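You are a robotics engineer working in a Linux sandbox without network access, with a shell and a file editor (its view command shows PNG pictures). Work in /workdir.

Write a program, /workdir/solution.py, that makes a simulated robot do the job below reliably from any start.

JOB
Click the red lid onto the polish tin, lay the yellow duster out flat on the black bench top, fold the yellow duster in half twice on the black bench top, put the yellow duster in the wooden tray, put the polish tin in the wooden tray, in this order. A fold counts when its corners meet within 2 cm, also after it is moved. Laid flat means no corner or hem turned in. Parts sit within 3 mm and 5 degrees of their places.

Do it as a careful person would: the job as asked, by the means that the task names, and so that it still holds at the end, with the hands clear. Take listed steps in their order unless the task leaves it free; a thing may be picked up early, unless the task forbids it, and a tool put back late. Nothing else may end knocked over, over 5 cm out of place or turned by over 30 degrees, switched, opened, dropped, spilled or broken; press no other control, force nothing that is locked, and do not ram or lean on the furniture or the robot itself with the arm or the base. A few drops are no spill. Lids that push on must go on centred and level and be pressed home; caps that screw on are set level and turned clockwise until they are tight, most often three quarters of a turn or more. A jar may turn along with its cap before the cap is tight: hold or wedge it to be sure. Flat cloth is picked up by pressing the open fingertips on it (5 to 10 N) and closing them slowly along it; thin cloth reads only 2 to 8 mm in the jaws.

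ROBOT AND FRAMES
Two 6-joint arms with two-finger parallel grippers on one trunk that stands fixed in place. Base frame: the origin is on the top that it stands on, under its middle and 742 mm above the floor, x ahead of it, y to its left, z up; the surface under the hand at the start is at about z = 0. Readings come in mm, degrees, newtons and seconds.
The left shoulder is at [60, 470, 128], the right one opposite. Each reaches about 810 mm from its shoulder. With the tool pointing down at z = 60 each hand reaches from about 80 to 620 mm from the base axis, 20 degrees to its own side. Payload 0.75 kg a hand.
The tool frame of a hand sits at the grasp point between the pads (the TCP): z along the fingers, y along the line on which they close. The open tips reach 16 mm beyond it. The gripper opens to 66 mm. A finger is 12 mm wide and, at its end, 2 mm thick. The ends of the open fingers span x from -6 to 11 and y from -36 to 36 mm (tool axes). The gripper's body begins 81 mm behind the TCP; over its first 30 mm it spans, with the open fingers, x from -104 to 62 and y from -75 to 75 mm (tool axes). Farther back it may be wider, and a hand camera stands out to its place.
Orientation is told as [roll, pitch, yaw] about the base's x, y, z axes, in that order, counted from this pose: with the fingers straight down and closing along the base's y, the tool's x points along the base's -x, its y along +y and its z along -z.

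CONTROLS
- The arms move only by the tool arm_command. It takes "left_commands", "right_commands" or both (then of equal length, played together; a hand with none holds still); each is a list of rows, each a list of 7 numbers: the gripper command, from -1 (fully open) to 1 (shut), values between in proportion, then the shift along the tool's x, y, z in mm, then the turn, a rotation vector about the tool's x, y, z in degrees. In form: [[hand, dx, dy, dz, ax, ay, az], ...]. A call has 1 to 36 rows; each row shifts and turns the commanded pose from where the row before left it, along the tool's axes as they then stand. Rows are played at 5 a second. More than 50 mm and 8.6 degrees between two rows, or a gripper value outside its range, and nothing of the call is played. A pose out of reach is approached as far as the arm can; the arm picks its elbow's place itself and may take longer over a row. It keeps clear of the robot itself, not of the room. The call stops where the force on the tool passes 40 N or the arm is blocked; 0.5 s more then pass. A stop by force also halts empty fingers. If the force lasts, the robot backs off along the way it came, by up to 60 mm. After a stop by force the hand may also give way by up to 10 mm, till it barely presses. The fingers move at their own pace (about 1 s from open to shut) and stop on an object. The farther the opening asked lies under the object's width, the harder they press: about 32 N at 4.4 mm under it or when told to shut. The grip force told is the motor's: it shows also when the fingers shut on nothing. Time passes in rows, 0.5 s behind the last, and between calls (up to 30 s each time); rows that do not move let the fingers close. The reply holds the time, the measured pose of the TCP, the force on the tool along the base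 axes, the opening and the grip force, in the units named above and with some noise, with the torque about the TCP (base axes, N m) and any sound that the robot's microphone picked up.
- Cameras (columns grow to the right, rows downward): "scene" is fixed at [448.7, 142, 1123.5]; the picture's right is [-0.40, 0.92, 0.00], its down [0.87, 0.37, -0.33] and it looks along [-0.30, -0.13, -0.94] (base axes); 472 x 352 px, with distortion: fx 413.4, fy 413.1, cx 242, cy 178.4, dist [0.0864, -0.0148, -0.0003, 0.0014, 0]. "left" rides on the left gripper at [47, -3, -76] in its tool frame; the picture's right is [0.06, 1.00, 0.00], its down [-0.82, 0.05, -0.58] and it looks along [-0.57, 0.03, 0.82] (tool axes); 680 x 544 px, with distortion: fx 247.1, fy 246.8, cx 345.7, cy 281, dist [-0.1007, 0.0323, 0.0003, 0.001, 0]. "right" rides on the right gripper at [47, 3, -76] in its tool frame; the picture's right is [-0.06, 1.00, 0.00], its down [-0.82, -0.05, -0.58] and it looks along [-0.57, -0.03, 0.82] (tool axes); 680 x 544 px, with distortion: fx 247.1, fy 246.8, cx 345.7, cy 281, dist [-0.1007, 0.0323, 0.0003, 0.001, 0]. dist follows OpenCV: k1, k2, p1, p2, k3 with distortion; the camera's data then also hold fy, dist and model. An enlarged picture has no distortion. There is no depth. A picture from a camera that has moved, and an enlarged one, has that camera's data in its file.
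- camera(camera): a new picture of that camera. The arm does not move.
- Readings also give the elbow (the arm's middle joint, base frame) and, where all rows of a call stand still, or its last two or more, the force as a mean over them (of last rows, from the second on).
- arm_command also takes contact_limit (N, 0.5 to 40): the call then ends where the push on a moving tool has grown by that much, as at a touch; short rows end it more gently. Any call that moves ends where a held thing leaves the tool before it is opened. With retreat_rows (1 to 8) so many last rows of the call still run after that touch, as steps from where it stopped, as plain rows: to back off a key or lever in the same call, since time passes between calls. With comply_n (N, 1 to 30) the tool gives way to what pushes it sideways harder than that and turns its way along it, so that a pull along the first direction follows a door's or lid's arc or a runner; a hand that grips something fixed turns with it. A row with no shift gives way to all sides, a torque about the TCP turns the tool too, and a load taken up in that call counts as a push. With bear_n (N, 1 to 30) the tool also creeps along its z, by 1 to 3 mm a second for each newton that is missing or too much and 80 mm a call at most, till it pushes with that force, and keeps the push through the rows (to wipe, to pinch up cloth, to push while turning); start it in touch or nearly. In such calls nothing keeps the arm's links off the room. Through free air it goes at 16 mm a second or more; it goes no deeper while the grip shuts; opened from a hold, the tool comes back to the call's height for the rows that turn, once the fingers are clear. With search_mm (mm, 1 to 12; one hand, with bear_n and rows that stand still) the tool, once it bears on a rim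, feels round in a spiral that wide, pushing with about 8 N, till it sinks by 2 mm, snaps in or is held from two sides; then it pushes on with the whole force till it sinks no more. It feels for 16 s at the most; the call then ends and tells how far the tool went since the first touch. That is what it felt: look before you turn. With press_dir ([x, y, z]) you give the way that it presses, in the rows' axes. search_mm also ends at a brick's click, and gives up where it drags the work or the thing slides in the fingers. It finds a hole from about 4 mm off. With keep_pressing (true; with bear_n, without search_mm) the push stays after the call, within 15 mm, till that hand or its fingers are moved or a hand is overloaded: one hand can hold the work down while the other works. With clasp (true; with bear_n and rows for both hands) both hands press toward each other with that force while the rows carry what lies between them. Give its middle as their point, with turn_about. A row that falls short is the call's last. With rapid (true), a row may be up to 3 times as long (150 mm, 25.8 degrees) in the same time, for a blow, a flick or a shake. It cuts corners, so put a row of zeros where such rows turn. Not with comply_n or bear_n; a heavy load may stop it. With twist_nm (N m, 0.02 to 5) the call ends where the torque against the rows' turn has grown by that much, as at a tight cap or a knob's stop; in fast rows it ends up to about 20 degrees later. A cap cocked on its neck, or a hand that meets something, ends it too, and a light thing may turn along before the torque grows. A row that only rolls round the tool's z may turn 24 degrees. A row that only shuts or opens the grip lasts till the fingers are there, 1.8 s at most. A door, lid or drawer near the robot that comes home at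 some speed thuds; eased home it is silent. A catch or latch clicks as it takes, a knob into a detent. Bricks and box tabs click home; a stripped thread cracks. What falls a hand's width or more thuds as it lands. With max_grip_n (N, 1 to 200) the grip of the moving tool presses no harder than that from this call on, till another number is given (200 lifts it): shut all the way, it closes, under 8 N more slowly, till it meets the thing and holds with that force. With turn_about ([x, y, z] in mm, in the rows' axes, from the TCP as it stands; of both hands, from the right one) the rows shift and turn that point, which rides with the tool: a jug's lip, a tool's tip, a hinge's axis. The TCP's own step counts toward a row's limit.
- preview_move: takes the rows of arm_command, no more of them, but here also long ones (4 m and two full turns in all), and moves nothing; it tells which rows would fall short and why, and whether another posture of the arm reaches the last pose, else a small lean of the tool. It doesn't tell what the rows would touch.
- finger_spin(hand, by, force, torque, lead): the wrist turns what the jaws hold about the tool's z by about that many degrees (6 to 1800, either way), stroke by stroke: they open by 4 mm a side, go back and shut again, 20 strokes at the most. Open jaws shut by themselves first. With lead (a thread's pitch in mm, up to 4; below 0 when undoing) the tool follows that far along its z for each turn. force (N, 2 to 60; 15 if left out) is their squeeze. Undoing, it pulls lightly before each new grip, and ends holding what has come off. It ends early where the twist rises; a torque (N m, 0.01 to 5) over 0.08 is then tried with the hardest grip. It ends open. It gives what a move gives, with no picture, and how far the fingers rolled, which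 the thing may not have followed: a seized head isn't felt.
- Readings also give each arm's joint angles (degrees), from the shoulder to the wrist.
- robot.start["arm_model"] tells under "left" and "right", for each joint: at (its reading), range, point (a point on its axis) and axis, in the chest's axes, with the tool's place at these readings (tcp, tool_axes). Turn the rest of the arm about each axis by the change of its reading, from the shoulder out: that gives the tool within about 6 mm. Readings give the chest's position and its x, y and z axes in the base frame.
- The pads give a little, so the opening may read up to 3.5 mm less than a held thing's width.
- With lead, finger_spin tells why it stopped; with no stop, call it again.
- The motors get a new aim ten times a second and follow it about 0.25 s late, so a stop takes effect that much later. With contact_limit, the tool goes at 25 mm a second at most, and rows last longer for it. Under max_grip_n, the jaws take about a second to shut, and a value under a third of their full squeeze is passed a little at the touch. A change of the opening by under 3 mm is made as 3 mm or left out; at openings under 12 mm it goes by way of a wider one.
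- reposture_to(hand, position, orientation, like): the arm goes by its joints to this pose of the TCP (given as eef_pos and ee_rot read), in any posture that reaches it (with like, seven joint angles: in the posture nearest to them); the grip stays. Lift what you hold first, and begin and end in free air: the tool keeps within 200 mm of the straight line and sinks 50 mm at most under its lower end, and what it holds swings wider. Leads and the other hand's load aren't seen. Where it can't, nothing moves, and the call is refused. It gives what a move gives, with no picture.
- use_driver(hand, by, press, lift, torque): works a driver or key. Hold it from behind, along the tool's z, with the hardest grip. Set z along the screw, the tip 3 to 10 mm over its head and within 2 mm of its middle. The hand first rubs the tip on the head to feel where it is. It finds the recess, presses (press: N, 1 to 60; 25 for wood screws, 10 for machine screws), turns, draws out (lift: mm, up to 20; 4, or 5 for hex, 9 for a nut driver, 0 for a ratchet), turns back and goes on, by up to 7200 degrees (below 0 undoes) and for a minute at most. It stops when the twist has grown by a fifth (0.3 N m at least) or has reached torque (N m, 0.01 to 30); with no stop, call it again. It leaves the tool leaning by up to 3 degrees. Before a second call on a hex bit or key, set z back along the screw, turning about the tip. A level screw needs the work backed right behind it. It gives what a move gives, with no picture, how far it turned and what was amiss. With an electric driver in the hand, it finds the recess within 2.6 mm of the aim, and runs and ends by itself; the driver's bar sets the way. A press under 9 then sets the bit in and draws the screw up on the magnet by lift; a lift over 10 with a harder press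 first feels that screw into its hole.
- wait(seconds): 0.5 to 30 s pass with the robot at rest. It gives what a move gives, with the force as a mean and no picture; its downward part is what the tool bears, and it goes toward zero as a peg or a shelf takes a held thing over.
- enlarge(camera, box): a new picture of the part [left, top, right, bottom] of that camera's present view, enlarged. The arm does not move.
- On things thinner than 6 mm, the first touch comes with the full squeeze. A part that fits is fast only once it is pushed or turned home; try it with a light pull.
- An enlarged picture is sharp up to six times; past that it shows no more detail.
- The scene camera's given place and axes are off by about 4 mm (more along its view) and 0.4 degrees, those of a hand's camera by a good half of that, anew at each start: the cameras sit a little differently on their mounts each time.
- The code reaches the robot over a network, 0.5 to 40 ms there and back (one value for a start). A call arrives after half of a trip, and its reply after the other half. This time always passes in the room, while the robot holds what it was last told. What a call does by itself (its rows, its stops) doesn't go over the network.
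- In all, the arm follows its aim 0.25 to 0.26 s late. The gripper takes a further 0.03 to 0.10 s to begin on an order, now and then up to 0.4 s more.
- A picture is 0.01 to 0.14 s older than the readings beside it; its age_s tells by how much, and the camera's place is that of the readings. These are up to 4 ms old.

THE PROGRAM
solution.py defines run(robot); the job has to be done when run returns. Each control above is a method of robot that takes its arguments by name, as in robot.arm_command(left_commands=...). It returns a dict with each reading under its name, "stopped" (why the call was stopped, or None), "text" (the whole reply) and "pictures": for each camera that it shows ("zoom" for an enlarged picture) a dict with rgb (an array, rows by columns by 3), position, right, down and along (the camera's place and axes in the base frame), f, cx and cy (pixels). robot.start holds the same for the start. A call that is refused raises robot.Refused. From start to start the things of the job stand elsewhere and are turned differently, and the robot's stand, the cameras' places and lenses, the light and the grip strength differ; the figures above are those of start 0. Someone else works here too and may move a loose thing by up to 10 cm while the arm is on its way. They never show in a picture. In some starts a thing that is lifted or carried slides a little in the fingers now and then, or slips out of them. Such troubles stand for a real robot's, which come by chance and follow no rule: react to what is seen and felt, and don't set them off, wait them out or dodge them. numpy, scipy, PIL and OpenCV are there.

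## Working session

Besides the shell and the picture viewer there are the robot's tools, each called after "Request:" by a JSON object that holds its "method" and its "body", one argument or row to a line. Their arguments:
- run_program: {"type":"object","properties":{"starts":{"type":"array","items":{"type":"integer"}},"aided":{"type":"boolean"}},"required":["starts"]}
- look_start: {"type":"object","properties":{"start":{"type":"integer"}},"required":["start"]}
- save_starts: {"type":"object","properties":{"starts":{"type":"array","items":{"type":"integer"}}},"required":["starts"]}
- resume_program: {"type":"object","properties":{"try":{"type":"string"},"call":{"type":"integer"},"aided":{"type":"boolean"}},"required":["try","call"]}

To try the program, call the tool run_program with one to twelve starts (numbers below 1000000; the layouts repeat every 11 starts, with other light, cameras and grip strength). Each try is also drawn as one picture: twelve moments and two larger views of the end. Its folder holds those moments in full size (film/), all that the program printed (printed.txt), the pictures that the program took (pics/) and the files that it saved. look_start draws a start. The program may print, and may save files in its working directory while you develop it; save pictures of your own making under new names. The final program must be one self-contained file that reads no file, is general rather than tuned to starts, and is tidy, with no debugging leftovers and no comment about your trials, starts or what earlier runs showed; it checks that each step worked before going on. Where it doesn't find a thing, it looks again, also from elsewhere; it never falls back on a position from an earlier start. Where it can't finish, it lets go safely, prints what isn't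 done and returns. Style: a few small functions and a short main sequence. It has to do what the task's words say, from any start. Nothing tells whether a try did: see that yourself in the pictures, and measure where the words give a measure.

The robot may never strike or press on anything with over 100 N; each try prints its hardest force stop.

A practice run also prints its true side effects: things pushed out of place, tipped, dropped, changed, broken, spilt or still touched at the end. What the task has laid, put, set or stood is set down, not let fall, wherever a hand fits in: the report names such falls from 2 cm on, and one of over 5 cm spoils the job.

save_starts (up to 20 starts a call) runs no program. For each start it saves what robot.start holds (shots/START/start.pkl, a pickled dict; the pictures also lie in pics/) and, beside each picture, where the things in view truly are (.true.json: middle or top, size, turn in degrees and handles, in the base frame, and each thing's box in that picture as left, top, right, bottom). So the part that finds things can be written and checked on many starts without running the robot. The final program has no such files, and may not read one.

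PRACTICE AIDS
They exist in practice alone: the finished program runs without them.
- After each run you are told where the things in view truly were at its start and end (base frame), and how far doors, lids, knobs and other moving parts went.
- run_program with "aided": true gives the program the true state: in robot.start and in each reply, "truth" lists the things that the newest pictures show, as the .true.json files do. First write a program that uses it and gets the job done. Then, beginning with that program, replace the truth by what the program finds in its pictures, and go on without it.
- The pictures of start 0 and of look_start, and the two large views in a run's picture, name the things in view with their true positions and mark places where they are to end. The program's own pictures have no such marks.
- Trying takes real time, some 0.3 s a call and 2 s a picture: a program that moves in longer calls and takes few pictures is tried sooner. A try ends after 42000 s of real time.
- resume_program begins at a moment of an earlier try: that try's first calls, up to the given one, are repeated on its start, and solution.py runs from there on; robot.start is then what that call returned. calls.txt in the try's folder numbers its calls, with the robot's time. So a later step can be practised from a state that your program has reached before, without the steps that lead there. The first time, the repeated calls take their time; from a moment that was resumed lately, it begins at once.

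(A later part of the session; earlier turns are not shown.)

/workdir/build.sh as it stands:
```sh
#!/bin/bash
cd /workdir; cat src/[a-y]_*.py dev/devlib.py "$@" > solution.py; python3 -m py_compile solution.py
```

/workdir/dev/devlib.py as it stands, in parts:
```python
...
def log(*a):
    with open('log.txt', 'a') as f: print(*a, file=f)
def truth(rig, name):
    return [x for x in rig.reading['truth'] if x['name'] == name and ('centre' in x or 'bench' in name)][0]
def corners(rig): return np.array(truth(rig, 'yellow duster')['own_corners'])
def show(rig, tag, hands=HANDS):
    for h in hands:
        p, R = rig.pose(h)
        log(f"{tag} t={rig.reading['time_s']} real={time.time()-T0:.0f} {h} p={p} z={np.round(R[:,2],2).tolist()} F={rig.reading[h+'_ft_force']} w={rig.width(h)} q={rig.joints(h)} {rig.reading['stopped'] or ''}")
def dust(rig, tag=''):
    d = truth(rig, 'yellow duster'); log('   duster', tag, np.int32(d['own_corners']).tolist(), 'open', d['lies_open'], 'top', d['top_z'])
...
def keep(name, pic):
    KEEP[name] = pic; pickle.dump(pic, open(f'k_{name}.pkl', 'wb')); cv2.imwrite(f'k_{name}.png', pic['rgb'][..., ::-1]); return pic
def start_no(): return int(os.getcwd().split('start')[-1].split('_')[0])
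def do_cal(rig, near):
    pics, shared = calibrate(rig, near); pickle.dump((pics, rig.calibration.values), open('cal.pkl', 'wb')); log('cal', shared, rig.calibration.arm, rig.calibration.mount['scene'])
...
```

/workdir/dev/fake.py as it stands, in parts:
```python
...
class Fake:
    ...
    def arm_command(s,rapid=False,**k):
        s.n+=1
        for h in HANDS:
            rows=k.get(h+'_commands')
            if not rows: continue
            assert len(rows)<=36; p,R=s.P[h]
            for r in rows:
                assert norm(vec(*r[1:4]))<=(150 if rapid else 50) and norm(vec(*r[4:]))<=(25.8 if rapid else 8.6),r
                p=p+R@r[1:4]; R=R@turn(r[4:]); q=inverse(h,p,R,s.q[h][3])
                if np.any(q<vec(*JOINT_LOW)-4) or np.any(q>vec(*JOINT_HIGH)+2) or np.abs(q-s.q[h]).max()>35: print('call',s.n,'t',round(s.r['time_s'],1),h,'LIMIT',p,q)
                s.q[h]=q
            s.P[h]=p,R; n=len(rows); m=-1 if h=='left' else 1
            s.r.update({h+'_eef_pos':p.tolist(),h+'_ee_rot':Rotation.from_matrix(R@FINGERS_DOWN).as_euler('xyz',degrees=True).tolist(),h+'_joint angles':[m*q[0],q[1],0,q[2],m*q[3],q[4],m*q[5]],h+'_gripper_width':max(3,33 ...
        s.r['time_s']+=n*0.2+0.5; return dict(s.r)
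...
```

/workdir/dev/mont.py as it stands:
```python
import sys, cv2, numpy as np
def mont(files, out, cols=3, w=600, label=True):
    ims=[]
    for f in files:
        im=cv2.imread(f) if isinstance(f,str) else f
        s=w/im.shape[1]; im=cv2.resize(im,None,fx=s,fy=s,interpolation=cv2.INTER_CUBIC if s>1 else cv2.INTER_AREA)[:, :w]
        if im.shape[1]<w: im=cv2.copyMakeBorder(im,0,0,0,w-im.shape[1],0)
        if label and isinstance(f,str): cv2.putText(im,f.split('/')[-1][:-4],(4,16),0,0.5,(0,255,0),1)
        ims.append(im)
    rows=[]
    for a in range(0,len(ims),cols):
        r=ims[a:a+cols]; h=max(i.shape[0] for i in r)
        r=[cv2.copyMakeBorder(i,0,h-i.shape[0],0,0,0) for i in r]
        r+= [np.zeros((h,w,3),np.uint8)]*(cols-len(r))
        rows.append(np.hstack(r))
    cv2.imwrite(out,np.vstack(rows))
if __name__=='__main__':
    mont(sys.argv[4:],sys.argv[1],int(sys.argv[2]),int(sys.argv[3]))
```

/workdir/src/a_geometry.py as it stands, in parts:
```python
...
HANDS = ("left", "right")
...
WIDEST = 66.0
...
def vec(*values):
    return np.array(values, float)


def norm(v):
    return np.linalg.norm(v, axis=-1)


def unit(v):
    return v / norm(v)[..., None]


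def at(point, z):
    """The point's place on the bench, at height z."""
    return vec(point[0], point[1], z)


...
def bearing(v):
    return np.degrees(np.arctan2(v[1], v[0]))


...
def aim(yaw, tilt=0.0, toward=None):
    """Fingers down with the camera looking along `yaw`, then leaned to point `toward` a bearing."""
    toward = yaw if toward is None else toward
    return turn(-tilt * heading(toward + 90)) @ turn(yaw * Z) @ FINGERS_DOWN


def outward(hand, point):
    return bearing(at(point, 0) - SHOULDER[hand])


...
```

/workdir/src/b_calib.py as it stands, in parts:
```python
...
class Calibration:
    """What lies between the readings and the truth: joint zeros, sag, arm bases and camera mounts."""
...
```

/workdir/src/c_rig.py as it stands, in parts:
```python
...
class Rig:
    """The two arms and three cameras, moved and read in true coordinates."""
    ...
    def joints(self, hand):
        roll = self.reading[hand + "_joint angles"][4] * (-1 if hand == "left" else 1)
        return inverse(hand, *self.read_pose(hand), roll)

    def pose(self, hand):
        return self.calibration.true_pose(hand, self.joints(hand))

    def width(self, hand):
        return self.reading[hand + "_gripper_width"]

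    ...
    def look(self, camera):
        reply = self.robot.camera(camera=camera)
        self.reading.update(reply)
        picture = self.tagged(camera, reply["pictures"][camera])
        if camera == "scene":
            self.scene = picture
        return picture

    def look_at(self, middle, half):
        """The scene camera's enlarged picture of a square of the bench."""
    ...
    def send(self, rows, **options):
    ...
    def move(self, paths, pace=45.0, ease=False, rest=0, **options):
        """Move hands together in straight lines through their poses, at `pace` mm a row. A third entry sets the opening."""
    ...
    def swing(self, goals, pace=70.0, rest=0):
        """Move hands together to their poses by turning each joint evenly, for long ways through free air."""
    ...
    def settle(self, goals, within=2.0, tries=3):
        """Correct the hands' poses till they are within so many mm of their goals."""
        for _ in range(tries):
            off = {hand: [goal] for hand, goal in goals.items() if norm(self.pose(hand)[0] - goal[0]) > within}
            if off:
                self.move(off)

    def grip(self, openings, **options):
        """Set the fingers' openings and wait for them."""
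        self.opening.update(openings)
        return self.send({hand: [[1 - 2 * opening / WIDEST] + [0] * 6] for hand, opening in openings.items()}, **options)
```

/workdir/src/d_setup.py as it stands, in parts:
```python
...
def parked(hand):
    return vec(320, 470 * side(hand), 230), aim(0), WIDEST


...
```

Request:
{"method": "run_program", "body": {
  "starts": [1,5,10,12,16,31],
  "aided": true
}}

```text
start 1: the program ran to its end; ended at 105 s after 70 calls; force stops 0; side effects: none; picture: runs/007_start1/film.png
truly, at the start (base frame, mm): polish tin middle [333.0, -314.0, 18.0], turned 115.0 degrees; polish tin lid middle [255.0, -461.0, 7.0], turned 87.0 degrees; yellow duster middle [-141.0, -60.0, 23.0], its own corners [[-80.0, -84.0, 1.0], [-99.0, 50.0, 2.0], [-107.0, -101.0, 10.0], [-190.0, -172.0, 1.0]], 22% lying open; black bench top top [90.0, 0.0, 0.0], turned 90.0 degrees; wooden tray top [145.0, 232.0, 6.0], turned 97.0 degrees; wooden tray middle [145.0, 232.0, 14.0], turned 97.0 degrees
truly, at the end (base frame, mm): polish tin middle [333.0, -314.0, 18.0], turned 115.0 degrees; polish tin lid middle [255.0, -461.0, 7.0], turned 87.0 degrees; yellow duster middle [253.0, -284.0, 11.0], its own corners [[367.0, -169.0, 1.0], [166.0, -133.0, 21.0], [342.0, -365.0, 29.0], [297.0, -388.0, 1.0]], 40% lying open; black bench top top [90.0, 0.0, 0.0], turned 90.0 degrees; wooden tray top [145.0, 232.0, 6.0], turned 97.0 degrees; wooden tray middle [145.0, 232.0, 14.0], turned 97.0 degrees

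start 5: the program ran to its end; ended at 111 s after 70 calls; force stops 0; side effects: none; picture: runs/007_start5/film.png
truly, at the start (base frame, mm): polish tin middle [343.0, -540.0, 18.0], turned 112.0 degrees; polish tin lid middle [269.0, -383.0, 7.0], turned -113.0 degrees; yellow duster middle [-134.0, -170.0, 24.0], its own corners [[-75.0, -199.0, 1.0], [-100.0, -77.0, 2.0], [-114.0, -216.0, 42.0], [-145.0, -284.0, 1.0]], 21% lying open; black bench top top [90.0, -100.0, 0.0], turned 90.0 degrees; wooden tray top [188.0, 238.0, 6.0], turned 107.0 degrees; wooden tray middle [188.0, 238.0, 14.0], turned 107.0 degrees
truly, at the end (base frame, mm): polish tin middle [343.0, -540.0, 18.0], turned 112.0 degrees; polish tin lid middle [266.0, -392.0, 7.0], turned -118.0 degrees; yellow duster middle [281.0, -324.0, 17.0], its own corners [[312.0, -428.0, 2.0], [362.0, -311.0, 3.0], [270.0, -165.0, 1.0], [254.0, -234.0, 1.0]], 31% lying open; black bench top top [90.0, -100.0, 0.0], turned 90.0 degrees; wooden tray middle [188.0, 238.0, 14.0], turned 107.0 degrees

start 10: the program ran to its end; ended at 114 s after 70 calls; force stops 0; side effects: none; picture: runs/007_start10/film.png
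truly, at the start (base frame, mm): polish tin middle [343.0, -267.0, 18.0], turned 96.0 degrees; polish tin lid middle [268.0, -511.0, 7.0], turned 130.0 degrees; yellow duster middle [-189.0, -143.0, 22.0], its own corners [[-142.0, -154.0, 1.0], [-171.0, -23.0, 1.0], [-146.0, -175.0, 12.0], [-155.0, -261.0, 1.0]], 23% lying open; black bench top top [90.0, -100.0, 0.0], turned 90.0 degrees; wooden tray top [189.0, 247.0, 6.0], turned 99.0 degrees; wooden tray middle [189.0, 247.0, 14.0], turned 99.0 degrees
truly, at the end (base frame, mm): polish tin middle [343.0, -267.0, 18.0], turned 96.0 degrees; polish tin lid middle [268.0, -511.0, 7.0], turned 130.0 degrees; yellow duster middle [259.0, -362.0, 20.0], its own corners [[365.0, -329.0, 1.0], [232.0, -210.0, 4.0], [309.0, -412.0, 14.0], [230.0, -320.0, 13.0]], 29% lying open; black bench top top [90.0, -100.0, 0.0], turned 90.0 degrees; wooden tray top [189.0, 247.0, 6.0], turned 99.0 degrees; wooden tray middle [189.0, 247.0, 14.0], turned 99.0 degrees

start 12: the program ran to its end; ended at 106 s after 70 calls; force stops 0; side effects: none; picture: runs/007_start12/film.png
truly, at the start (base frame, mm): polish tin middle [333.0, -314.0, 18.0], turned 115.0 degrees; polish tin lid middle [254.0, -461.0, 7.0], turned 87.0 degrees; yellow duster middle [-141.0, -60.0, 23.0], its own corners [[-80.0, -84.0, 1.0], [-99.0, 50.0, 2.0], [-107.0, -101.0, 10.0], [-190.0, -171.0, 1.0]], 22% lying open; black bench top top [90.0, 0.0, 0.0], turned 90.0 degrees; wooden tray top [145.0, 232.0, 6.0], turned 97.0 degrees; wooden tray middle [145.0, 232.0, 14.0], turned 97.0 degrees
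truly, at the end (base frame, mm): polish tin middle [333.0, -314.0, 18.0], turned 115.0 degrees; polish tin lid middle [254.0, -461.0, 7.0], turned 87.0 degrees; yellow duster middle [257.0, -301.0, 9.0], its own corners [[383.0, -205.0, 18.0], [163.0, -152.0, 25.0], [335.0, -404.0, 14.0], [252.0, -401.0, 2.0]], 39% lying open; black bench top top [90.0, 0.0, 0.0], turned 90.0 degrees; wooden tray top [145.0, 232.0, 6.0], turned 97.0 degrees; wooden tray middle [145.0, 232.0, 14.0], turned 97.0 degrees

start 16: the program ran to its end; ended at 112 s after 70 calls; force stops 0; side effects: none; picture: runs/007_start16/film.png
truly, at the start (base frame, mm): polish tin middle [343.0, -540.0, 18.0], turned 112.0 degrees; polish tin lid middle [269.0, -383.0, 7.0], turned -113.0 degrees; yellow duster middle [-135.0, -170.0, 24.0], its own corners [[-75.0, -199.0, 1.0], [-100.0, -77.0, 2.0], [-114.0, -216.0, 42.0], [-145.0, -284.0, 1.0]], 21% lying open; black bench top top [90.0, -100.0, 0.0], turned 90.0 degrees; wooden tray top [188.0, 237.0, 6.0], turned 107.0 degrees; wooden tray middle [188.0, 237.0, 14.0], turned 107.0 degrees
truly, at the end (base frame, mm): polish tin middle [343.0, -540.0, 18.0], turned 112.0 degrees; polish tin lid middle [269.0, -390.0, 7.0], turned -117.0 degrees; yellow duster middle [284.0, -324.0, 14.0], its own corners [[341.0, -425.0, 1.0], [368.0, -324.0, 2.0], [257.0, -165.0, 1.0], [267.0, -216.0, 1.0]], 29% lying open; black bench top top [90.0, -100.0, 0.0], turned 90.0 degrees; wooden tray top [188.0, 237.0, 6.0], turned 107.0 degrees; wooden tray middle [188.0, 237.0, 14.0], turned 107.0 degrees

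start 31: the program ran to its end; ended at 105 s after 70 calls; force stops 0; side effects: none; picture: runs/007_start31/film.png
truly, at the start (base frame, mm): polish tin middle [309.0, -303.0, 18.0], turned 141.0 degrees; polish tin lid middle [295.0, -422.0, 7.0], turned -18.0 degrees; yellow duster middle [-132.0, -77.0, 25.0], its own corners [[-83.0, -110.0, 1.0], [-99.0, 26.0, 2.0], [-110.0, -138.0, 14.0], [-179.0, -189.0, 1.0]], 20% lying open; black bench top top [90.0, 0.0, 0.0], turned 90.0 degrees; wooden tray top [206.0, 222.0, 6.0], turned 104.0 degrees; wooden tray middle [206.0, 222.0, 14.0], turned 104.0 degrees
truly, at the end (base frame, mm): polish tin lid middle [295.0, -422.0, 7.0], turned -18.0 degrees; yellow duster middle [272.0, -335.0, 20.0], its own corners [[283.0, -283.0, 19.0], [249.0, -166.0, 11.0], [298.0, -411.0, 14.0], [226.0, -418.0, 1.0]], 30% lying open; black bench top top [90.0, 0.0, 0.0], turned 90.0 degrees; wooden tray top [206.0, 222.0, 6.0], turned 104.0 degrees; wooden tray middle [206.0, 222.0, 14.0], turned 104.0 degrees
```

```bash
cd /workdir; for n in 1 5; do echo == $n; cut -c1-230 runs/007_start$n/log.txt | grep -v -E '^spin' | head -24; done; for n in 10 12 16 31; do head -1 runs/007_start$n/log.txt | cut -c1-100; grep -E '^(shut|down)' runs/007_start$n/log.txt | cut -c1-130; done; python3 dev/mont.py v/a.png 6 320 $(for k in 2tail 3pre 4shut; do for n in 1 5 10 12 16 31; do echo runs/007_start$n/k_$k.png; done; done)
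```

```text
== 1
cal {'left': 2858, 'right': 3368, 'scene': 782} {'left': [array([ 1.5,  0. , -0.1, -4.2,  1.7, -5.3]), array([-0.1,  0.1,  0.1]), array([ 3.1, -0.8,  2.5]), array([-0. , -0.1]), array([-0.6, -1.1, -0.1, -0. , -0.1, -0. ])], 'right
cal t=35.5 real=156 left p=[313.6 463.3 231.1] z=[-0.03, -0.1, -0.99] F=[5.2, -0.5, 2.7] w=66.1 q=[  1.9 -19.2 110.1  -1.7  89.7   2. ] 
cal t=35.5 real=156 right p=[ 317.2 -479.2  227.7] z=[0.02, -0.04, -1.0] F=[2.9, -0.1, 0.1] w=66.1 q=[ -0.8 -19.1 109.8   1.4  89.2  -0.4] 
heap t=59.9 real=203 right p=[-144.  -111.6   23.5] z=[-0.3, 0.17, -0.94] F=[3.3, -2.8, 12.0] w=66.1 q=[111.8  13.1 116.7  24.5  36.5  76. ] 
shut t=61.8 real=222 right p=[-145.  -113.1   19.1] z=[-0.3, 0.17, -0.94] F=[0.7, -2.7, 2.1] w=7.6 q=[112.   13.6 117.2  25.1  35.6  75.5] 
up t=66.2 real=261 right p=[246.9 -43.4 369.8] z=[0.18, 0.46, -0.87] F=[-4.0, -6.7, -5.4] w=7.6 q=[63.8  8.1 56.4  5.8 87.  44. ] 
   duster  [[286, 28, 144], [248, 16, 91], [285, -34, 389], [266, -45, 282]] open 0.09 top 389.0
laid t=69.9 real=303 right p=[ 294.2 -366.7   43. ] z=[-0.0, -0.24, -0.97] F=[0.1, 0.7, 2.5] w=4.5 q=[ 31.4  -1.2 130.8  -9.4  59.4  17.7] 
   duster  [[367, -168, 1], [166, -133, 22], [329, -340, 50], [298, -369, 1]] open 0.38 top 64.0
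pinch 1 [ 176.  -150.3   22. ] -60.00726539900564 across 1
hover t=76.8 real=396 left p=[ 171.  -116.4   23.3] z=[-0.0, 0.01, -1.0] F=[1.6, -7.8, -1.5] w=30.0 q=[-81.1  67.3  16.9   4.1  95.1 -14.3] 
down t=77.9 real=410 left p=[ 171.1 -123.3   29.6] z=[0.0, -0.03, -1.0] F=[-0.5, 7.3, 0.5] w=30.0 q=[-81.1  66.9  16.5   3.8  93.6 -14.7] 
shut t=79.5 real=429 left p=[ 171.5 -125.    20.1] z=[-0.0, -0.02, -1.0] F=[0.7, -2.5, -0.5] w=0.0 q=[-81.   69.3  13.4   3.8  94.3 -14.8] 
hang t=86.0 real=465 left p=[258.5 125.1 498.5] z=[0.35, -0.62, -0.7] F=[-1.9, -0.1, -4.7] w=0.0 q=[-61.6  -5.2  52.6   3.9  85.2   4.4] 
hang t=86.0 real=465 right p=[ 327.6 -203.7  326.8] z=[-0.08, 0.81, -0.58] F=[-4.6, -1.7, -3.4] w=66.1 q=[ 18.9  -9.7  98.1  57.5  80.1 -66.5] 
   duster  [[367, -169, 1], [166, -133, 21], [342, -365, 29], [297, -388, 1]] open 0.4 top 41.0
   duster  [[367, -169, 1], [166, -133, 21], [342, -365, 29], [297, -388, 1]] open 0.4 top 41.0
   duster  [[367, -169, 1], [166, -133, 21], [342, -365, 29], [297, -388, 1]] open 0.4 top 41.0
   duster  [[367, -169, 1], [166, -133, 21], [342, -365, 29], [297, -388, 1]] open 0.4 top 41.0
   duster  [[367, -169, 1], [166, -133, 21], [342, -365, 29], [297, -388, 1]] open 0.4 top 41.0
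over t=100.5 real=505 left p=[ 168.9 -110.8  439.3] z=[0.19, -0.86, -0.48] F=[0.1, 8.3, -5.6] w=0.0 q=[-81.8  17.3  46.1   6.9  53.3 -15.2] 
   duster  [[367, -169, 1], [166, -133, 21], [342, -365, 29], [297, -388, 1]] open 0.4 top 41.0
end t=104.9 real=516 left p=[471.3 -46.2  61.9] z=[0.37, -0.45, -0.81] F=[-7.1, 7.7, -0.3] w=0.0 q=[-53.2  44.3  61.2   4.7  37.4  13.5] 
== 5
cal {'left': 3106, 'right': 3472, 'scene': 1288} {'left': [array([ 0. ,  0.1, -0. , -0.2, -0.7,  0.8]), array([ 0. ,  0.1, -0.1]), array([-2.8,  4.1,  1.3]), array([-0.2,  0. ]), array([-1.7,  2.2,  2.8, -0.2,  0.1, -0. ])], 'righ
cal t=34.1 real=154 left p=[314.2 474.4 226.1] z=[-0.0, -0.04, -1.0] F=[4.2, -0.5, 1.8] w=65.9 q=[  1.6 -19.3 110.4  -1.9  89.8   1.4] 
cal t=34.1 real=154 right p=[ 319.3 -461.9  226.9] z=[-0.05, 0.09, -0.99] F=[3.3, -0.5, 0.6] w=65.9 q=[ -0.7 -19.1 109.9   1.6  89.1  -0.3] 
heap t=59.1 real=206 right p=[-133.4 -167.2   28.4] z=[-0.3, 0.18, -0.94] F=[2.3, -2.6, 16.8] w=65.8 q=[118.9   4.8 129.4  17.6  27.6  84. ] 
shut t=64.6 real=277 right p=[-135.  -170.5   21.9] z=[-0.3, 0.17, -0.94] F=[0.1, 1.1, 5.0] w=6.7 q=[119.2   5.6 129.9  18.8  26.9  82.1] 
up t=68.6 real=317 right p=[237.8 -33.5 368. ] z=[0.17, 0.45, -0.88] F=[-3.2, -7.5, -6.7] w=6.1 q=[69.8  7.6 58.1 -3.  83.  49.2] 
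   duster  [[274, -61, 291], [322, 12, 318], [262, 16, 160], [260, -37, 185]] open 0.11 top 397.0
laid t=72.5 real=360 right p=[ 290.  -371.7   44.1] z=[-0.0, -0.24, -0.97] F=[3.8, 4.8, -1.5] w=5.9 q=[ 34.6  -4.6 134.9 -17.3  55.9  22.3] 
   duster  [[309, -420, 1], [360, -309, 1], [269, -170, 1], [255, -235, 1]] open 0.29 top 60.0
pinch 2 [ 270.7 -189.9    1. ] -85.2057679333694 across 1
hover t=80.9 real=459 left p=[241.7 -99.4  37.1] z=[0.01, -0.03, -1.0] F=[-0.3, 1.7, 0.4] w=30.1 q=[-72.1  67.4  13.5   0.1  98.   11.8] 
down t=83.4 real=488 left p=[ 244.1 -102.7   17.8] z=[0.02, -0.03, -1.0] F=[-2.5, 5.7, 7.9] w=30.1 q=[-72.2  68.2  15.7   0.5  94.8  12.5] 
shut t=85.0 real=504 left p=[ 229.  -104.3   17.5] z=[0.01, -0.02, -1.0] F=[-3.6, 2.3, 10.7] w=0.0 q=[-73.5  68.2  15.8   0.4  95.5  12.5] 
hang t=91.7 real=544 left p=[265.7 124.1 489.7] z=[0.36, -0.61, -0.71] F=[2.3, -4.3, 7.0] w=0.0 q=[-59.3  -3.5  52.1   0.2  87.2  24.2] 
hang t=91.7 real=544 right p=[ 330.2 -200.5  329.3] z=[-0.07, 0.82, -0.57] F=[-4.7, -2.7, -3.4] w=65.9 q=[ 22.4 -12.5 100.7  50.4  74.6 -63. ] 
   duster  [[312, -428, 2], [362, -311, 3], [270, -165, 1], [254, -234, 1]] open 0.31 top 55.0
   duster  [[312, -428, 2], [362, -311, 3], [270, -165, 1], [254, -234, 1]] open 0.31 top 55.0
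   duster  [[312, -428, 2], [362, -311, 3], [270, -165, 1], [254, -234, 1]] open 0.31 top 55.0
   duster  [[312, -428, 2], [362, -311, 3], [270, -165, 1], [254, -234, 1]] open 0.31 top 55.0
   duster  [[312, -428, 2], [362, -311, 3], [270, -165, 1], [254, -234, 1]] open 0.31 top 55.0
over t=106.2 real=579 left p=[ 166.3 -113.3  438.2] z=[0.19, -0.86, -0.47] F=[-0.8, 9.2, -5.9] w=0.0 q=[-80.3  19.3  43.1   3.   56.5   4.3] 
   duster  [[312, -428, 2], [362, -311, 3], [270, -165, 1], [254, -234, 1]] open 0.31 top 55.0
end t=110.6 real=589 left p=[468.4 -42.9  57.2] z=[0.36, -0.44, -0.82] F=[-6.8, 7.6, 0.1] w=0.0 q=[-51.7  45.7  58.6   1.4  41.8  32.1] 
cal {'left': 2870, 'right': 3435, 'scene': 973} {'left': [array([-0.6,  0.7,  0. ,  2.4, -3. ,  3. ]
shut t=64.3 real=266 right p=[-176.  -139.7   20.9] z=[-0.3, 0.18, -0.94] F=[-0.3, 2.2, 2.6] w=3.4 q=[120.5  10.9 120.7  19.7  33.
down t=84.7 real=455 left p=[ 207.  -115.4   17.9] z=[0.01, -0.03, -1.0] F=[-2.0, 12.0, 15.9] w=41.4 q=[-74.8  66.5  18.1  -2.4  9
shut t=86.0 real=467 left p=[ 206.8 -113.9   17.1] z=[0.01, -0.02, -1.0] F=[0.1, 6.3, 18.2] w=0.0 q=[-74.7  68.4  14.4  -2.5  98.1
cal {'left': 3038, 'right': 3451, 'scene': 1197} {'left': [array([ 1.2,  0.2, -0.1, -4.2,  1.8, -4.9
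shut t=60.0 real=212 right p=[-143.  -115.5   21.5] z=[-0.3, 0.17, -0.94] F=[1.6, -2.1, 4.4] w=5.6 q=[112.1  12.4 118.8  25.3  34.
down t=76.9 real=420 left p=[ 167.2 -124.2   18.4] z=[0.01, -0.02, -1.0] F=[1.0, -0.3, 3.4] w=40.0 q=[ -81.4   69.6   13.2    4.3 
shut t=78.4 real=439 left p=[ 165.3 -123.3   18.3] z=[-0.0, -0.02, -1.0] F=[-2.0, 4.9, 6.1] w=0.0 q=[ -81.4   67.7   17.2    3.8  
cal {'left': 2995, 'right': 3224, 'scene': 1177} {'left': [array([-0.1,  0.2, -0.2, -0.2, -0.7,  0.6
shut t=64.9 real=283 right p=[-139.4 -170.8   19.8] z=[-0.3, 0.17, -0.94] F=[-0.3, -0.8, 4.4] w=6.7 q=[119.8   5.8 129.8  19.2  26
down t=83.3 real=587 left p=[ 235.4 -103.1   18.1] z=[0.01, -0.03, -1.0] F=[0.5, -2.2, 7.7] w=40.5 q=[-72.8  66.2  19.6   0.2  93.
shut t=85.1 real=617 left p=[235.  -99.2  17.8] z=[0.01, -0.01, -1.0] F=[-2.1, 10.2, 7.6] w=0.0 q=[-72.8  66.7  18.8   0.3  94.6 -
cal {'left': 2845, 'right': 3293, 'scene': 998} {'left': [array([-0.2,  0.3,  0.1,  1.1, -0.6, -0.5]
shut t=59.8 real=220 right p=[-135.5 -114.1   21.1] z=[-0.3, 0.17, -0.94] F=[0.8, -1.0, 6.2] w=6.5 q=[112.1  12.  119.2  24.2  34.
down t=78.3 real=505 left p=[ 230.8 -111.5   18. ] z=[0.01, -0.03, -1.0] F=[-0.9, 5.0, 5.0] w=30.0 q=[-73.   68.2  15.1  -1.4  94.
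shut t=79.4 real=526 left p=[ 221.8 -114.    18.1] z=[0.01, -0.03, -1.0] F=[-2.6, 3.4, 5.5] w=0.0 q=[-73.9  68.3  14.9  -1.6  95.1
```

View /workdir/v/a.png

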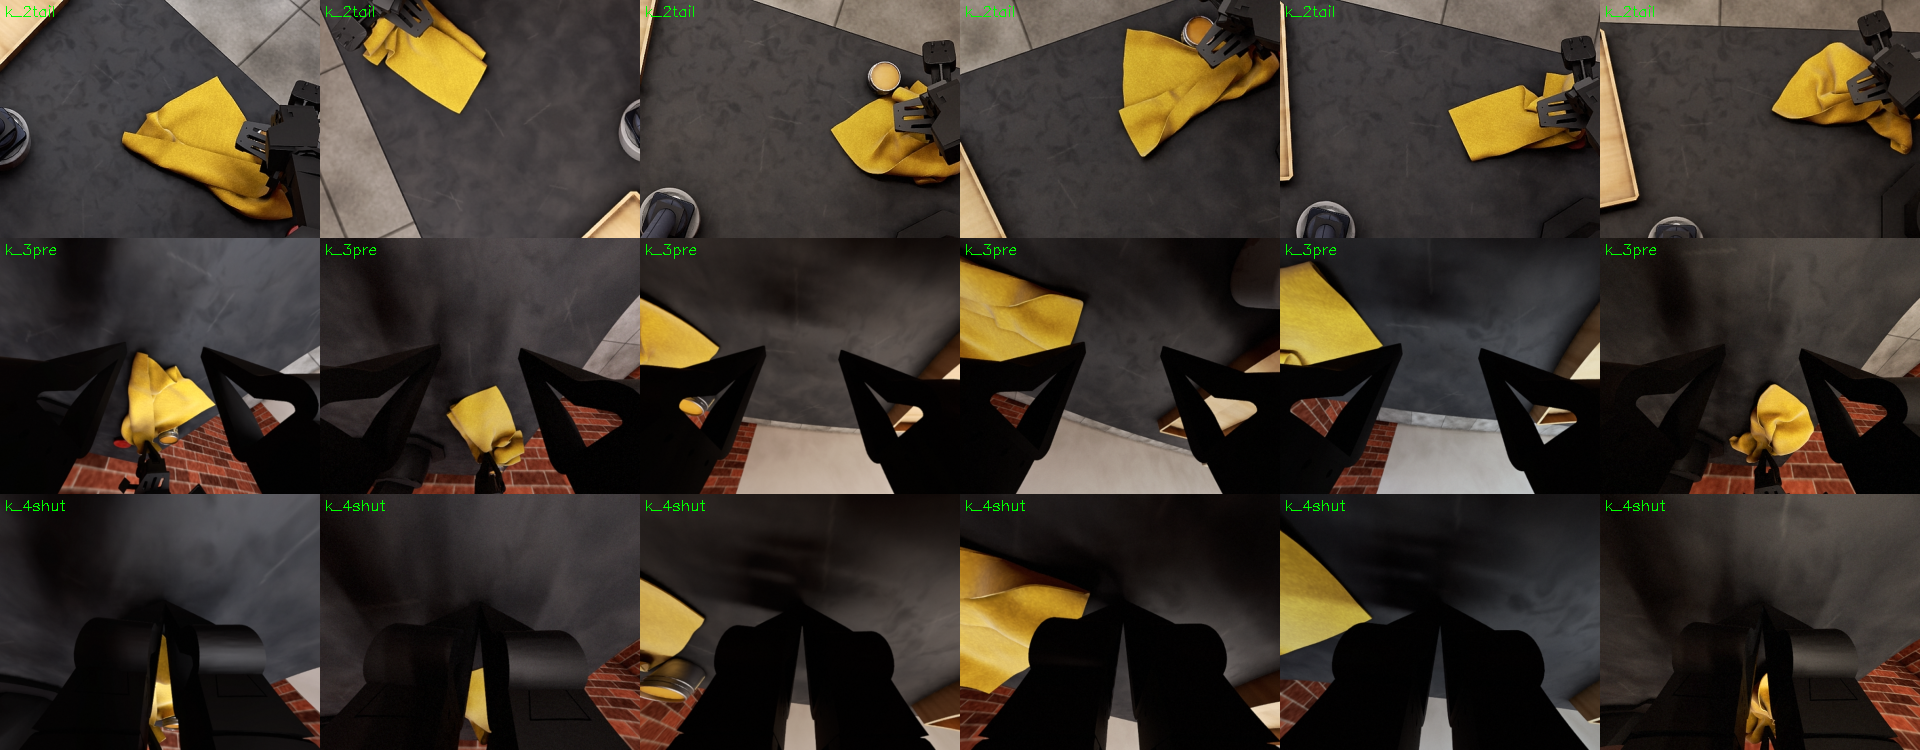

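```bash
cd /workdir && cat >> dev/devlib.py <<'EOF'
def cal_or_load(rig, near):
    import glob
    f = sorted(glob.glob(f'/workdir/runs/*_start{start_no()}/cal.pkl'))
    f = [x for x in f if int(x.split('/')[3][:3]) >= 7]
    if f: rig.calibration = Calibration(pickle.load(open(f[-1], 'rb'))[1]); rig.swing({hand: parked(hand) for hand in HANDS})
    else: do_cal(rig, near)
EOF
cat > dev/e5.py <<'EOF'
def pinch(rig, hand, point, rot, opening, mode):
    p = at(point, 18*-rot[2, 2] + 6*abs(rot[2, 0]))
    rig.move({hand: [(p + 20*Z, rot, opening)]}, ease=True); rig.settle({hand: (p + 20*Z, rot)}, 3, 1); log('  hover err', rig.pose(hand)[0] - p - 20*Z)
    if mode == 0:
        rig.move({hand: [(p + 4*Z, rot)]}, pace=12); show(rig, 'down', [hand])
        g = 1 - 2*opening/WIDEST
        rig.send({hand: [[g]+[0]*6]*2 + [[1]+[0]*6]}, bear_n=6); rig.opening[hand] = 0; rig.command[hand] = rig.joints(hand)
    else:
        rig.move({hand: [(p + 3*Z, rot), (p - 4*Z, rot)]}, pace=10); show(rig, 'down', [hand])
        rig.grip({hand: 0})
    show(rig, 'shut', [hand])
def run(robot):
    rig = Rig(robot); near, far = 'right', 'left'; n = start_no(); rng = np.random.default_rng(n)
    cal_or_load(rig, near); rig.look('scene')
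    c = vec(*truth(rig, 'yellow duster')['centre']); g = vec(max(c[0], -175), min(c[1], -115), 0)
    R = aim(20, 20, 150)
    rig.swing({near: (vec(60, -220, 200), aim(20)), far: (vec(330, 190, 330), aim(-100, 50, -100))})
    rig.move({near: [(at(g, 130) + 40*X, R), (at(g, 36), R)]}, pace=35); show(rig, 'heap', [near])
    rig.grip({near: 0}); show(rig, 'shut', [near])
    rig.move({near: [(at(g, 150) + 40*X, R), (vec(0, -190, 350), aim(20, 10, 110)), (vec(190, -10, 340), aim(20, 25, 72))]}, rest=2)
    rig.move({near: [(vec(190, -10, 280), aim(20, 20, 72)), (vec(190, -270, 50), aim(20, 0))]}, pace=35); rig.grip({near: WIDEST})
    for it in range(3):
        p, R = rig.pose(near)
        rig.move({near: [(at(p, 150), R), (vec(250, -450, 230), aim(0))]}, pace=70)
        rig.look('scene'); dust(rig, 'lying'); keep(f'{it}0lie', rig.look_at(vec(200, -130, 0), 240)); C = corners(rig); c = at(truth(rig, 'yellow duster')['centre'], 0)
        k = (norm(C - c) - 10*C[:, 2]).argmax(); inward = unit(c - at(C[k], 0))
        ang = (0, 90, 45)[(it + n) % 3]; mode = int(rng.integers(2)); opening = (30, 40, 35)[(it + n) % 3]
        g = C[k] + (22, 14, 18)[(it + n) % 3]*inward
        yaw = bearing(inward) + ang; yaw -= 180*round((yaw - outward(near, g))/180); log('PINCH', k, g, 'ang', ang, 'mode', mode)
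        R = aim(yaw)
        rig.swing({near: (at(g, 100), R)}, rest=1); keep(f'{it}1pre', rig.look(near))
        pinch(rig, near, g, R, opening, mode); keep(f'{it}2shut', rig.look(near))
        hold = vec(230, -220, 395); az = outward(near, hold)
        rig.move({near: [(at(g, 150), R), (hold, aim(az - 90, 8, az))]}, pace=40, rest=3); show(rig, 'hang', [near])
        if rig.width(near) < 0.5: rig.grip({near: WIDEST}); log('MISSED'); continue
        for i, dy in enumerate((-90, -30, 30, 90)):
            if i: rig.swing({near: (hold, aim(az + dy, 8, az))}, pace=60, rest=1)
            pic = keep(f'{it}3spin{i}', rig.look(far)); dust(rig, f'spin{i}')
            pickle.dump((corners(rig), rig.pose(near)), open(f't_{it}3spin{i}.pkl', 'wb'))
        y0 = (90, 0, -90)[it]
        rig.move({near: [(vec(190, 0, 375), aim(az + y0, 30, 74)), (vec(190, -30, 300), aim(az + y0, 20, 74)), (vec(200, -260, 90), aim(az + y0)), (vec(200, -330, 40), aim(az + y0))]}, pace=35)
        rig.look('scene'); dust(rig, 'kite'); rig.grip({near: WIDEST})
    p, R = rig.pose(near)
    rig.move({near: [(at(p, 150), R), (vec(250, -450, 230), aim(0))]}, pace=70)
    rig.look('scene'); dust(rig, 'lying'); keep(f'30lie', rig.look_at(vec(200, -130, 0), 240))
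EOF
./build.sh dev/e5.py; sed -i 's|if np.any(q<vec|if p[0]>0 and np.any(q<vec|' dev/fake.py; python3 dev/fake.py 1 | grep -v '\[ *-'
```

```text
call 14 t 23.5 right LIMIT [  84.4 -200.3  313.8] [ 86.5 -16.8  91.1  -2.3 102.5 178.7]
call 42 t 84.1 right LIMIT [205.7 -88.5 382.7] [  72.7    0.9   61.6   -7.5   94.7 -178.8]
call 42 t 84.1 right LIMIT [203.9 -78.1 381.8] [ 73.1   1.6  61.3  -6.9  92.9 173.3]
time 94.00000000000004 calls 44
```

Request:
{"method": "run_program", "body": {
  "starts": [1,5,10,12,16,31],
  "aided": true
}}

```text
start 1: the program ran to its end; ended at 92 s after 64 calls; force stops 0; side effects: none; picture: runs/008_start1/film.png
truly, at the start (base frame, mm): polish tin middle [333.0, -314.0, 18.0], turned 115.0 degrees; polish tin lid middle [255.0, -461.0, 7.0], turned 87.0 degrees; yellow duster middle [-141.0, -60.0, 23.0], its own corners [[-80.0, -84.0, 1.0], [-99.0, 50.0, 2.0], [-107.0, -101.0, 10.0], [-190.0, -172.0, 1.0]], 22% lying open; black bench top top [90.0, 0.0, 0.0], turned 90.0 degrees; wooden tray top [145.0, 232.0, 6.0], turned 97.0 degrees; wooden tray middle [145.0, 232.0, 14.0], turned 97.0 degrees
truly, at the end (base frame, mm): polish tin middle [333.0, -314.0, 18.0], turned 115.0 degrees; polish tin lid middle [255.0, -461.0, 7.0], turned 87.0 degrees; yellow duster middle [170.0, -161.0, 11.0], its own corners [[239.0, -25.0, 1.0], [196.0, -198.0, 1.0], [217.0, -340.0, 30.0], [168.0, -57.0, 27.0]], 36% lying open; black bench top top [90.0, 0.0, 0.0], turned 90.0 degrees; wooden tray top [145.0, 232.0, 6.0], turned 97.0 degrees; wooden tray middle [145.0, 232.0, 14.0], turned 97.0 degrees

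start 5: the program ran to its end; ended at 100 s after 73 calls; force stops 0; side effects: none; picture: runs/008_start5/film.png
truly, at the start (base frame, mm): polish tin middle [343.0, -540.0, 18.0], turned 112.0 degrees; polish tin lid middle [269.0, -383.0, 7.0], turned -113.0 degrees; yellow duster middle [-134.0, -170.0, 24.0], its own corners [[-75.0, -199.0, 1.0], [-100.0, -77.0, 2.0], [-114.0, -216.0, 42.0], [-145.0, -284.0, 1.0]], 21% lying open; black bench top top [90.0, -100.0, 0.0], turned 90.0 degrees; wooden tray top [188.0, 238.0, 6.0], turned 107.0 degrees; wooden tray middle [188.0, 238.0, 14.0], turned 107.0 degrees
truly, at the end (base frame, mm): polish tin middle [343.0, -540.0, 18.0], turned 112.0 degrees; polish tin lid middle [269.0, -383.0, 7.0], turned -113.0 degrees; yellow duster middle [231.0, -86.0, 21.0], its own corners [[222.0, -193.0, 1.0], [272.0, -109.0, 4.0], [151.0, -89.0, 8.0], [157.0, -86.0, 18.0]], 19% lying open; black bench top top [90.0, -100.0, 0.0], turned 90.0 degrees; wooden tray top [188.0, 238.0, 6.0], turned 107.0 degrees; wooden tray middle [188.0, 238.0, 14.0], turned 107.0 degrees

start 10: the program ran to its end; ended at 68 s after 53 calls; force stops 0; side effects: none; picture: runs/008_start10/film.png
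truly, at the start (base frame, mm): polish tin middle [343.0, -267.0, 18.0], turned 96.0 degrees; polish tin lid middle [268.0, -511.0, 7.0], turned 130.0 degrees; yellow duster middle [-189.0, -143.0, 22.0], its own corners [[-142.0, -154.0, 1.0], [-171.0, -23.0, 1.0], [-146.0, -175.0, 12.0], [-155.0, -261.0, 1.0]], 23% lying open; black bench top top [90.0, -100.0, 0.0], turned 90.0 degrees; wooden tray top [189.0, 247.0, 6.0], turned 99.0 degrees; wooden tray middle [189.0, 247.0, 14.0], turned 99.0 degrees
truly, at the end (base frame, mm): polish tin middle [343.0, -267.0, 18.0], turned 96.0 degrees; polish tin lid middle [268.0, -511.0, 7.0], turned 130.0 degrees; yellow duster middle [181.0, -171.0, 14.0], its own corners [[240.0, -352.0, 1.0], [242.0, -98.0, 7.0], [105.0, -103.0, 8.0], [233.0, -217.0, 1.0]], 30% lying open; black bench top top [90.0, -100.0, 0.0], turned 90.0 degrees; wooden tray top [189.0, 247.0, 6.0], turned 99.0 degrees; wooden tray middle [189.0, 247.0, 14.0], turned 99.0 degrees

start 12: the program ran to its end; ended at 102 s after 74 calls; force stops 0; side effects: none; picture: runs/008_start12/film.png
truly, at the start (base frame, mm): polish tin middle [333.0, -314.0, 18.0], turned 115.0 degrees; polish tin lid middle [254.0, -461.0, 7.0], turned 87.0 degrees; yellow duster middle [-141.0, -60.0, 23.0], its own corners [[-80.0, -84.0, 1.0], [-99.0, 50.0, 2.0], [-107.0, -101.0, 10.0], [-190.0, -171.0, 1.0]], 22% lying open; black bench top top [90.0, 0.0, 0.0], turned 90.0 degrees; wooden tray top [145.0, 232.0, 6.0], turned 97.0 degrees; wooden tray middle [145.0, 232.0, 14.0], turned 97.0 degrees
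truly, at the end (base frame, mm): polish tin middle [333.0, -314.0, 18.0], turned 115.0 degrees; polish tin lid middle [254.0, -461.0, 7.0], turned 87.0 degrees; yellow duster middle [176.0, -154.0, 12.0], its own corners [[262.0, -162.0, 1.0], [255.0, -107.0, 1.0], [189.0, -338.0, 22.0], [143.0, -48.0, 1.0]], 28% lying open; black bench top top [90.0, 0.0, 0.0], turned 90.0 degrees; wooden tray top [145.0, 232.0, 6.0], turned 97.0 degrees; wooden tray middle [145.0, 232.0, 14.0], turned 97.0 degrees

start 16: the program ran to its end; ended at 94 s after 72 calls; force stops 1, the hardest at 47 N; side effects: none; picture: runs/008_start16/film.png
truly, at the start (base frame, mm): polish tin middle [343.0, -540.0, 18.0], turned 112.0 degrees; polish tin lid middle [269.0, -383.0, 7.0], turned -113.0 degrees; yellow duster middle [-135.0, -170.0, 24.0], its own corners [[-75.0, -199.0, 1.0], [-100.0, -77.0, 2.0], [-114.0, -216.0, 42.0], [-145.0, -284.0, 1.0]], 21% lying open; black bench top top [90.0, -100.0, 0.0], turned 90.0 degrees; wooden tray top [188.0, 237.0, 6.0], turned 107.0 degrees; wooden tray middle [188.0, 237.0, 14.0], turned 107.0 degrees
truly, at the end (base frame, mm): polish tin middle [343.0, -540.0, 18.0], turned 112.0 degrees; polish tin lid middle [269.0, -383.0, 7.0], turned -113.0 degrees; yellow duster middle [201.0, -92.0, 25.0], its own corners [[244.0, -136.0, 1.0], [214.0, -81.0, 1.0], [211.0, 34.0, 6.0], [154.0, -62.0, 1.0]], 18% lying open; black bench top top [90.0, -100.0, 0.0], turned 90.0 degrees; wooden tray top [188.0, 237.0, 6.0], turned 107.0 degrees; wooden tray middle [188.0, 237.0, 14.0], turned 107.0 degrees

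start 31: the program ran to its end; ended at 80 s after 55 calls; force stops 3, the hardest at 56 N; side effects: none; picture: runs/008_start31/film.png
truly, at the start (base frame, mm): polish tin middle [309.0, -303.0, 18.0], turned 141.0 degrees; polish tin lid middle [295.0, -422.0, 7.0], turned -18.0 degrees; yellow duster middle [-132.0, -77.0, 25.0], its own corners [[-83.0, -110.0, 1.0], [-99.0, 26.0, 2.0], [-110.0, -138.0, 14.0], [-179.0, -189.0, 1.0]], 20% lying open; black bench top top [90.0, 0.0, 0.0], turned 90.0 degrees; wooden tray top [206.0, 222.0, 6.0], turned 104.0 degrees; wooden tray middle [206.0, 222.0, 14.0], turned 104.0 degrees
truly, at the end (base frame, mm): polish tin middle [309.0, -303.0, 18.0], turned 141.0 degrees; polish tin lid middle [295.0, -422.0, 7.0], turned -18.0 degrees; yellow duster middle [183.0, -147.0, 10.0], its own corners [[128.0, -110.0, 1.0], [145.0, -77.0, 3.0], [248.0, -142.0, 1.0], [184.0, -320.0, 22.0]], 44% lying open; black bench top top [90.0, 0.0, 0.0], turned 90.0 degrees; wooden tray top [206.0, 222.0, 6.0], turned 104.0 degrees; wooden tray middle [206.0, 222.0, 14.0], turned 104.0 degrees
```

```bash
cd /workdir; for n in 1 5 10 12 16 31; do echo == $n; grep -E 'PINCH|MISSED|hover|^shut|spin0|^hang' runs/008_start$n/log.txt | sed -E 's/ z=\[[^]]*\]//; s/ q=.*//' | cut -c1-130; done; python3 dev/mont.py v/a.png 6 320 $(for k in 00lie 10lie 20lie 30lie; do for n in 1 5 10 12 16 31; do echo runs/008_start$n/k_$k.png; done; done)
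```

```text
== 1
shut t=12.6 real=68 right p=[-133.  -118.    27.1] F=[1.7, -1.0, 1.5] w=3.6
PINCH 0 [228.3 -44.7   1. ] ang 90 mode 0
  hover err [ 0.4 -0.7 -7.3]
shut t=29.9 real=202 right p=[229.1 -43.1  19.6] F=[2.0, 1.7, 10.3] w=2.0
hang t=33.3 real=235 right p=[ 227.1 -135.1  266.4] F=[-0.6, 0.1, -2.6] w=2.0
   duster spin0 [[202, -162, 163], [211, -164, 42], [220, -146, 10], [228, -43, 39]] open 0.14 top 264.0
PINCH 2 [202.  -79.7   1. ] ang 45 mode 1
  hover err [1.7 0.2 0.9]
shut t=56.4 real=372 right p=[204.1 -76.2  17.5] F=[-0.5, 0.0, 13.3] w=9.5
hang t=62.0 real=405 right p=[ 233.6 -222.8  390.3] F=[-3.9, -2.9, -6.6] w=1.7
   duster spin0 [[257, -256, 37], [199, -138, 124], [251, -223, 370], [252, -207, 96]] open 0.11 top 384.0
PINCH 0 [226.3 -45.7  11. ] ang 0 mode 1
  hover err [ 0.4 -3.1 -6.1]
shut t=83.9 real=506 right p=[221.5 -41.4  18.8] F=[1.8, 3.1, 6.8] w=0.0
hang t=87.9 real=519 right p=[ 226.6 -223.   392.7] F=[-0.5, -1.0, -4.3] w=0.0
MISSED
== 5
shut t=11.1 real=73 right p=[-132.9 -171.8   30.7] F=[-0.1, 1.9, 2.1] w=5.9
PINCH 2 [188.6 -70.    1. ] ang 45 mode 1
  hover err [ 1.7  0.9 -0.4]
shut t=26.9 real=188 right p=[188.6 -68.2  17.2] F=[-0.1, -2.5, 12.9] w=1.8
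hang t=32.3 real=238 right p=[ 231.5 -219.9  391.4] F=[-2.5, -3.4, -5.8] w=1.6
   duster spin0 [[163, -222, 1], [199, -252, 127], [215, -228, 354], [210, -272, 101]] open 0.1 top 384.0
PINCH 3 [259.7 -96.9   1. ] ang 0 mode 1
  hover err [-0.2  0.1 -2.8]
shut t=58.5 real=401 right p=[258.4 -93.8  17.3] F=[0.1, 1.7, 11.6] w=3.8
hang t=62.5 real=424 right p=[ 230.2 -222.5  394.1] F=[-0.2, -0.3, -5.2] w=2.6
   duster spin0 [[217, -239, 95], [207, -201, 1], [238, -250, 133], [252, -237, 363]] open 0.16 top 390.0
PINCH 0 [188.1 -68.    1. ] ang 90 mode 0
  hover err [ 0.  -1.1 -5.1]
shut t=84.4 real=525 right p=[188.4 -65.8  17.6] F=[0.2, -0.7, 10.5] w=1.8
hang t=87.9 real=549 right p=[ 229.6 -218.7  388.3] F=[0.1, -0.7, -3.7] w=1.8
   duster spin0 [[233, -222, 371], [235, -214, 97], [159, -199, 36], [240, -230, 92]] open 0.11 top 384.0
== 10
shut t=11.4 real=71 right p=[-173.2 -146.9   26.3] F=[1.1, 1.8, 3.6] w=4.6
PINCH 0 [ 247.2 -318.     1. ] ang 90 mode 1
  hover err [-0.1 -1.4 -0.1]
shut t=26.5 real=194 right p=[ 245.8 -313.1   16.8] F=[-3.6, -0.1, 16.6] w=0.0
hang t=30.1 real=209 right p=[ 230.7 -218.1  389.4] F=[-2.3, -4.5, -6.3] w=0.0
MISSED
PINCH 0 [ 252.8 -315.8    1. ] ang 45 mode 1
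  hover err [-0.2 -0.7  0.1]
shut t=38.7 real=246 right p=[ 255.4 -313.    16.8] F=[1.5, 1.1, 13.9] w=1.9
hang t=42.1 real=276 right p=[ 230.3 -220.5  389.5] F=[-1.8, -5.4, -8.3] w=1.5
   duster spin0 [[257, -252, 389], [246, -264, 74], [265, -174, 1], [253, -279, 143]] open 0.12 top 389.0
PINCH 0 [ 231.3 -332.     1. ] ang 0 mode 0
  hover err [-0.1 -0.7 -0.6]
shut t=62.8 real=394 right p=[ 231.4 -331.6   17.9] F=[0.2, -2.2, 10.9] w=8.0
hang t=64.3 real=402 right p=[ 226.1 -334.2   71.6] F=[-2.1, 0.4, -0.1] w=0.0
MISSED
== 12
shut t=11.4 real=58 right p=[-137.3 -117.3   32.2] F=[-0.6, 1.1, 2.5] w=4.0
PINCH 0 [219.  -55.1   1. ] ang 0 mode 1
  hover err [ 0.4 -2.3 -8.4]
shut t=32.4 real=230 right p=[217.4 -54.2  19.6] F=[0.7, 1.6, 13.8] w=2.2
hang t=36.6 real=272 right p=[ 231.7 -220.8  388.9] F=[0.2, 1.5, -3.2] w=2.0
   duster spin0 [[261, -227, 271], [209, -162, 262], [185, -195, 98], [246, -190, 242]] open 0.15 top 383.0
PINCH 2 [ 258.1 -109.7    6. ] ang 90 mode 0
  hover err [-0.7  0.9 -1.9]
shut t=58.2 real=399 right p=[ 257.6 -109.5   18.7] F=[-1.2, -0.7, 7.5] w=1.2
hang t=61.6 real=418 right p=[ 229.9 -213.6  393.7] F=[-2.3, -1.1, -5.5] w=1.2
   duster spin0 [[217, -224, 1], [141, -194, 95], [225, -202, 385], [233, -197, 80]] open 0.11 top 385.0
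PINCH 3 [167.1 -79.9   1. ] ang 45 mode 1
  hover err [ 1.2 -0.9 -4. ]
shut t=87.5 real=565 right p=[168.4 -75.9  19.3] F=[1.8, 1.8, 12.0] w=1.6
hang t=89.3 real=574 right p=[166.  -81.9 109.9] F=[0.3, 1.6, -0.3] w=0.6
   duster spin0 [[262, -162, 1], [255, -107, 1], [189, -338, 22], [143, -48, 1]] open 0.28 top 41.0
== 16
shut t=7.6 real=34 right p=[-134.7 -172.9   28.4] F=[-1.3, 2.1, 2.7] w=6.8
PINCH 2 [196.2 -58.    1. ] ang 90 mode 1
  hover err [-1.3 -1.5 -6. ]
shut t=28.9 real=166 right p=[199.6 -58.7  17.2] F=[-1.9, -3.3, 5.5] w=2.9
hang t=32.5 real=193 right p=[ 232.4 -225.5  391.8] F=[-1.1, -1.6, -4.1] w=2.7
   duster spin0 [[221, -294, 1], [227, -220, 96], [234, -228, 375], [271, -160, 114]] open 0.12 top 389.0
PINCH 2 [ 209.  -335.1    1. ] ang 45 mode 1
  hover err [ 0.6 -1.8  0.6]
shut t=53.2 real=321 right p=[ 214.  -330.4   17.5] F=[1.1, -1.2, 15.1] w=1.7
hang t=58.5 real=360 right p=[ 231.4 -216.   388.9] F=[-1.5, -3.6, -4.7] w=1.5
   duster spin0 [[271, -221, 1], [295, -182, 128], [212, -193, 387], [259, -161, 79]] open 0.11 top 387.0
PINCH 2 [ 179.4 -338.     2. ] ang 0 mode 1
  hover err [1.8 0.5 1.9]
shut t=78.1 real=453 right p=[ 176.3 -337.6   16.5] F=[-4.5, 0.2, 10.0] w=25.6
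hang t=82.6 real=478 right p=[ 231.  -220.3  395.2] F=[-1.1, -5.0, -6.9] w=2.1
   duster spin0 [[230, -186, 1], [211, -238, 142], [218, -212, 372], [207, -254, 113]] open 0.1 top 397.0
== 31
shut t=7.8 real=30 right p=[-129.3 -116.8   30. ] F=[-1.0, 3.5, 1.4] w=0.0
PINCH 3 [-176.6 -187.7    1. ] ang 90 mode 1
  hover err [39.6 20.1 39.5]
shut t=26.7 real=79 right p=[-141.5 -157.4   45.5] F=[-0.1, 0.8, -0.2] w=0.0
hang t=30.0 real=88 right p=[  76.9 -210.1  302. ] F=[-1.7, -0.6, -4.3] w=0.0
MISSED
PINCH 3 [-175.4 -183.9    1. ] ang 45 mode 1
  hover err [ 2.2  3.4 -0.7]
shut t=44.9 real=163 right p=[-173.2 -180.1   16.4] F=[13.4, -1.2, 15.3] w=2.1
hang t=50.1 real=207 right p=[ 221.  -214.5  386.8] F=[-3.4, -3.3, -6.7] w=2.1
   duster spin0 [[173, -186, 93], [259, -171, 1], [151, -264, 118], [227, -199, 360]] open 0.15 top 379.0
PINCH 1 [156.8 -92.7   2. ] ang 0 mode 0
  hover err [1.4 1.5 1. ]
shut t=70.7 real=339 right p=[156.9 -90.5  17.3] F=[2.2, 1.7, 11.6] w=0.0
hang t=75.9 real=358 right p=[ 231.3 -218.   388.1] F=[-2.8, -4.4, -7.0] w=0.0
MISSED
```

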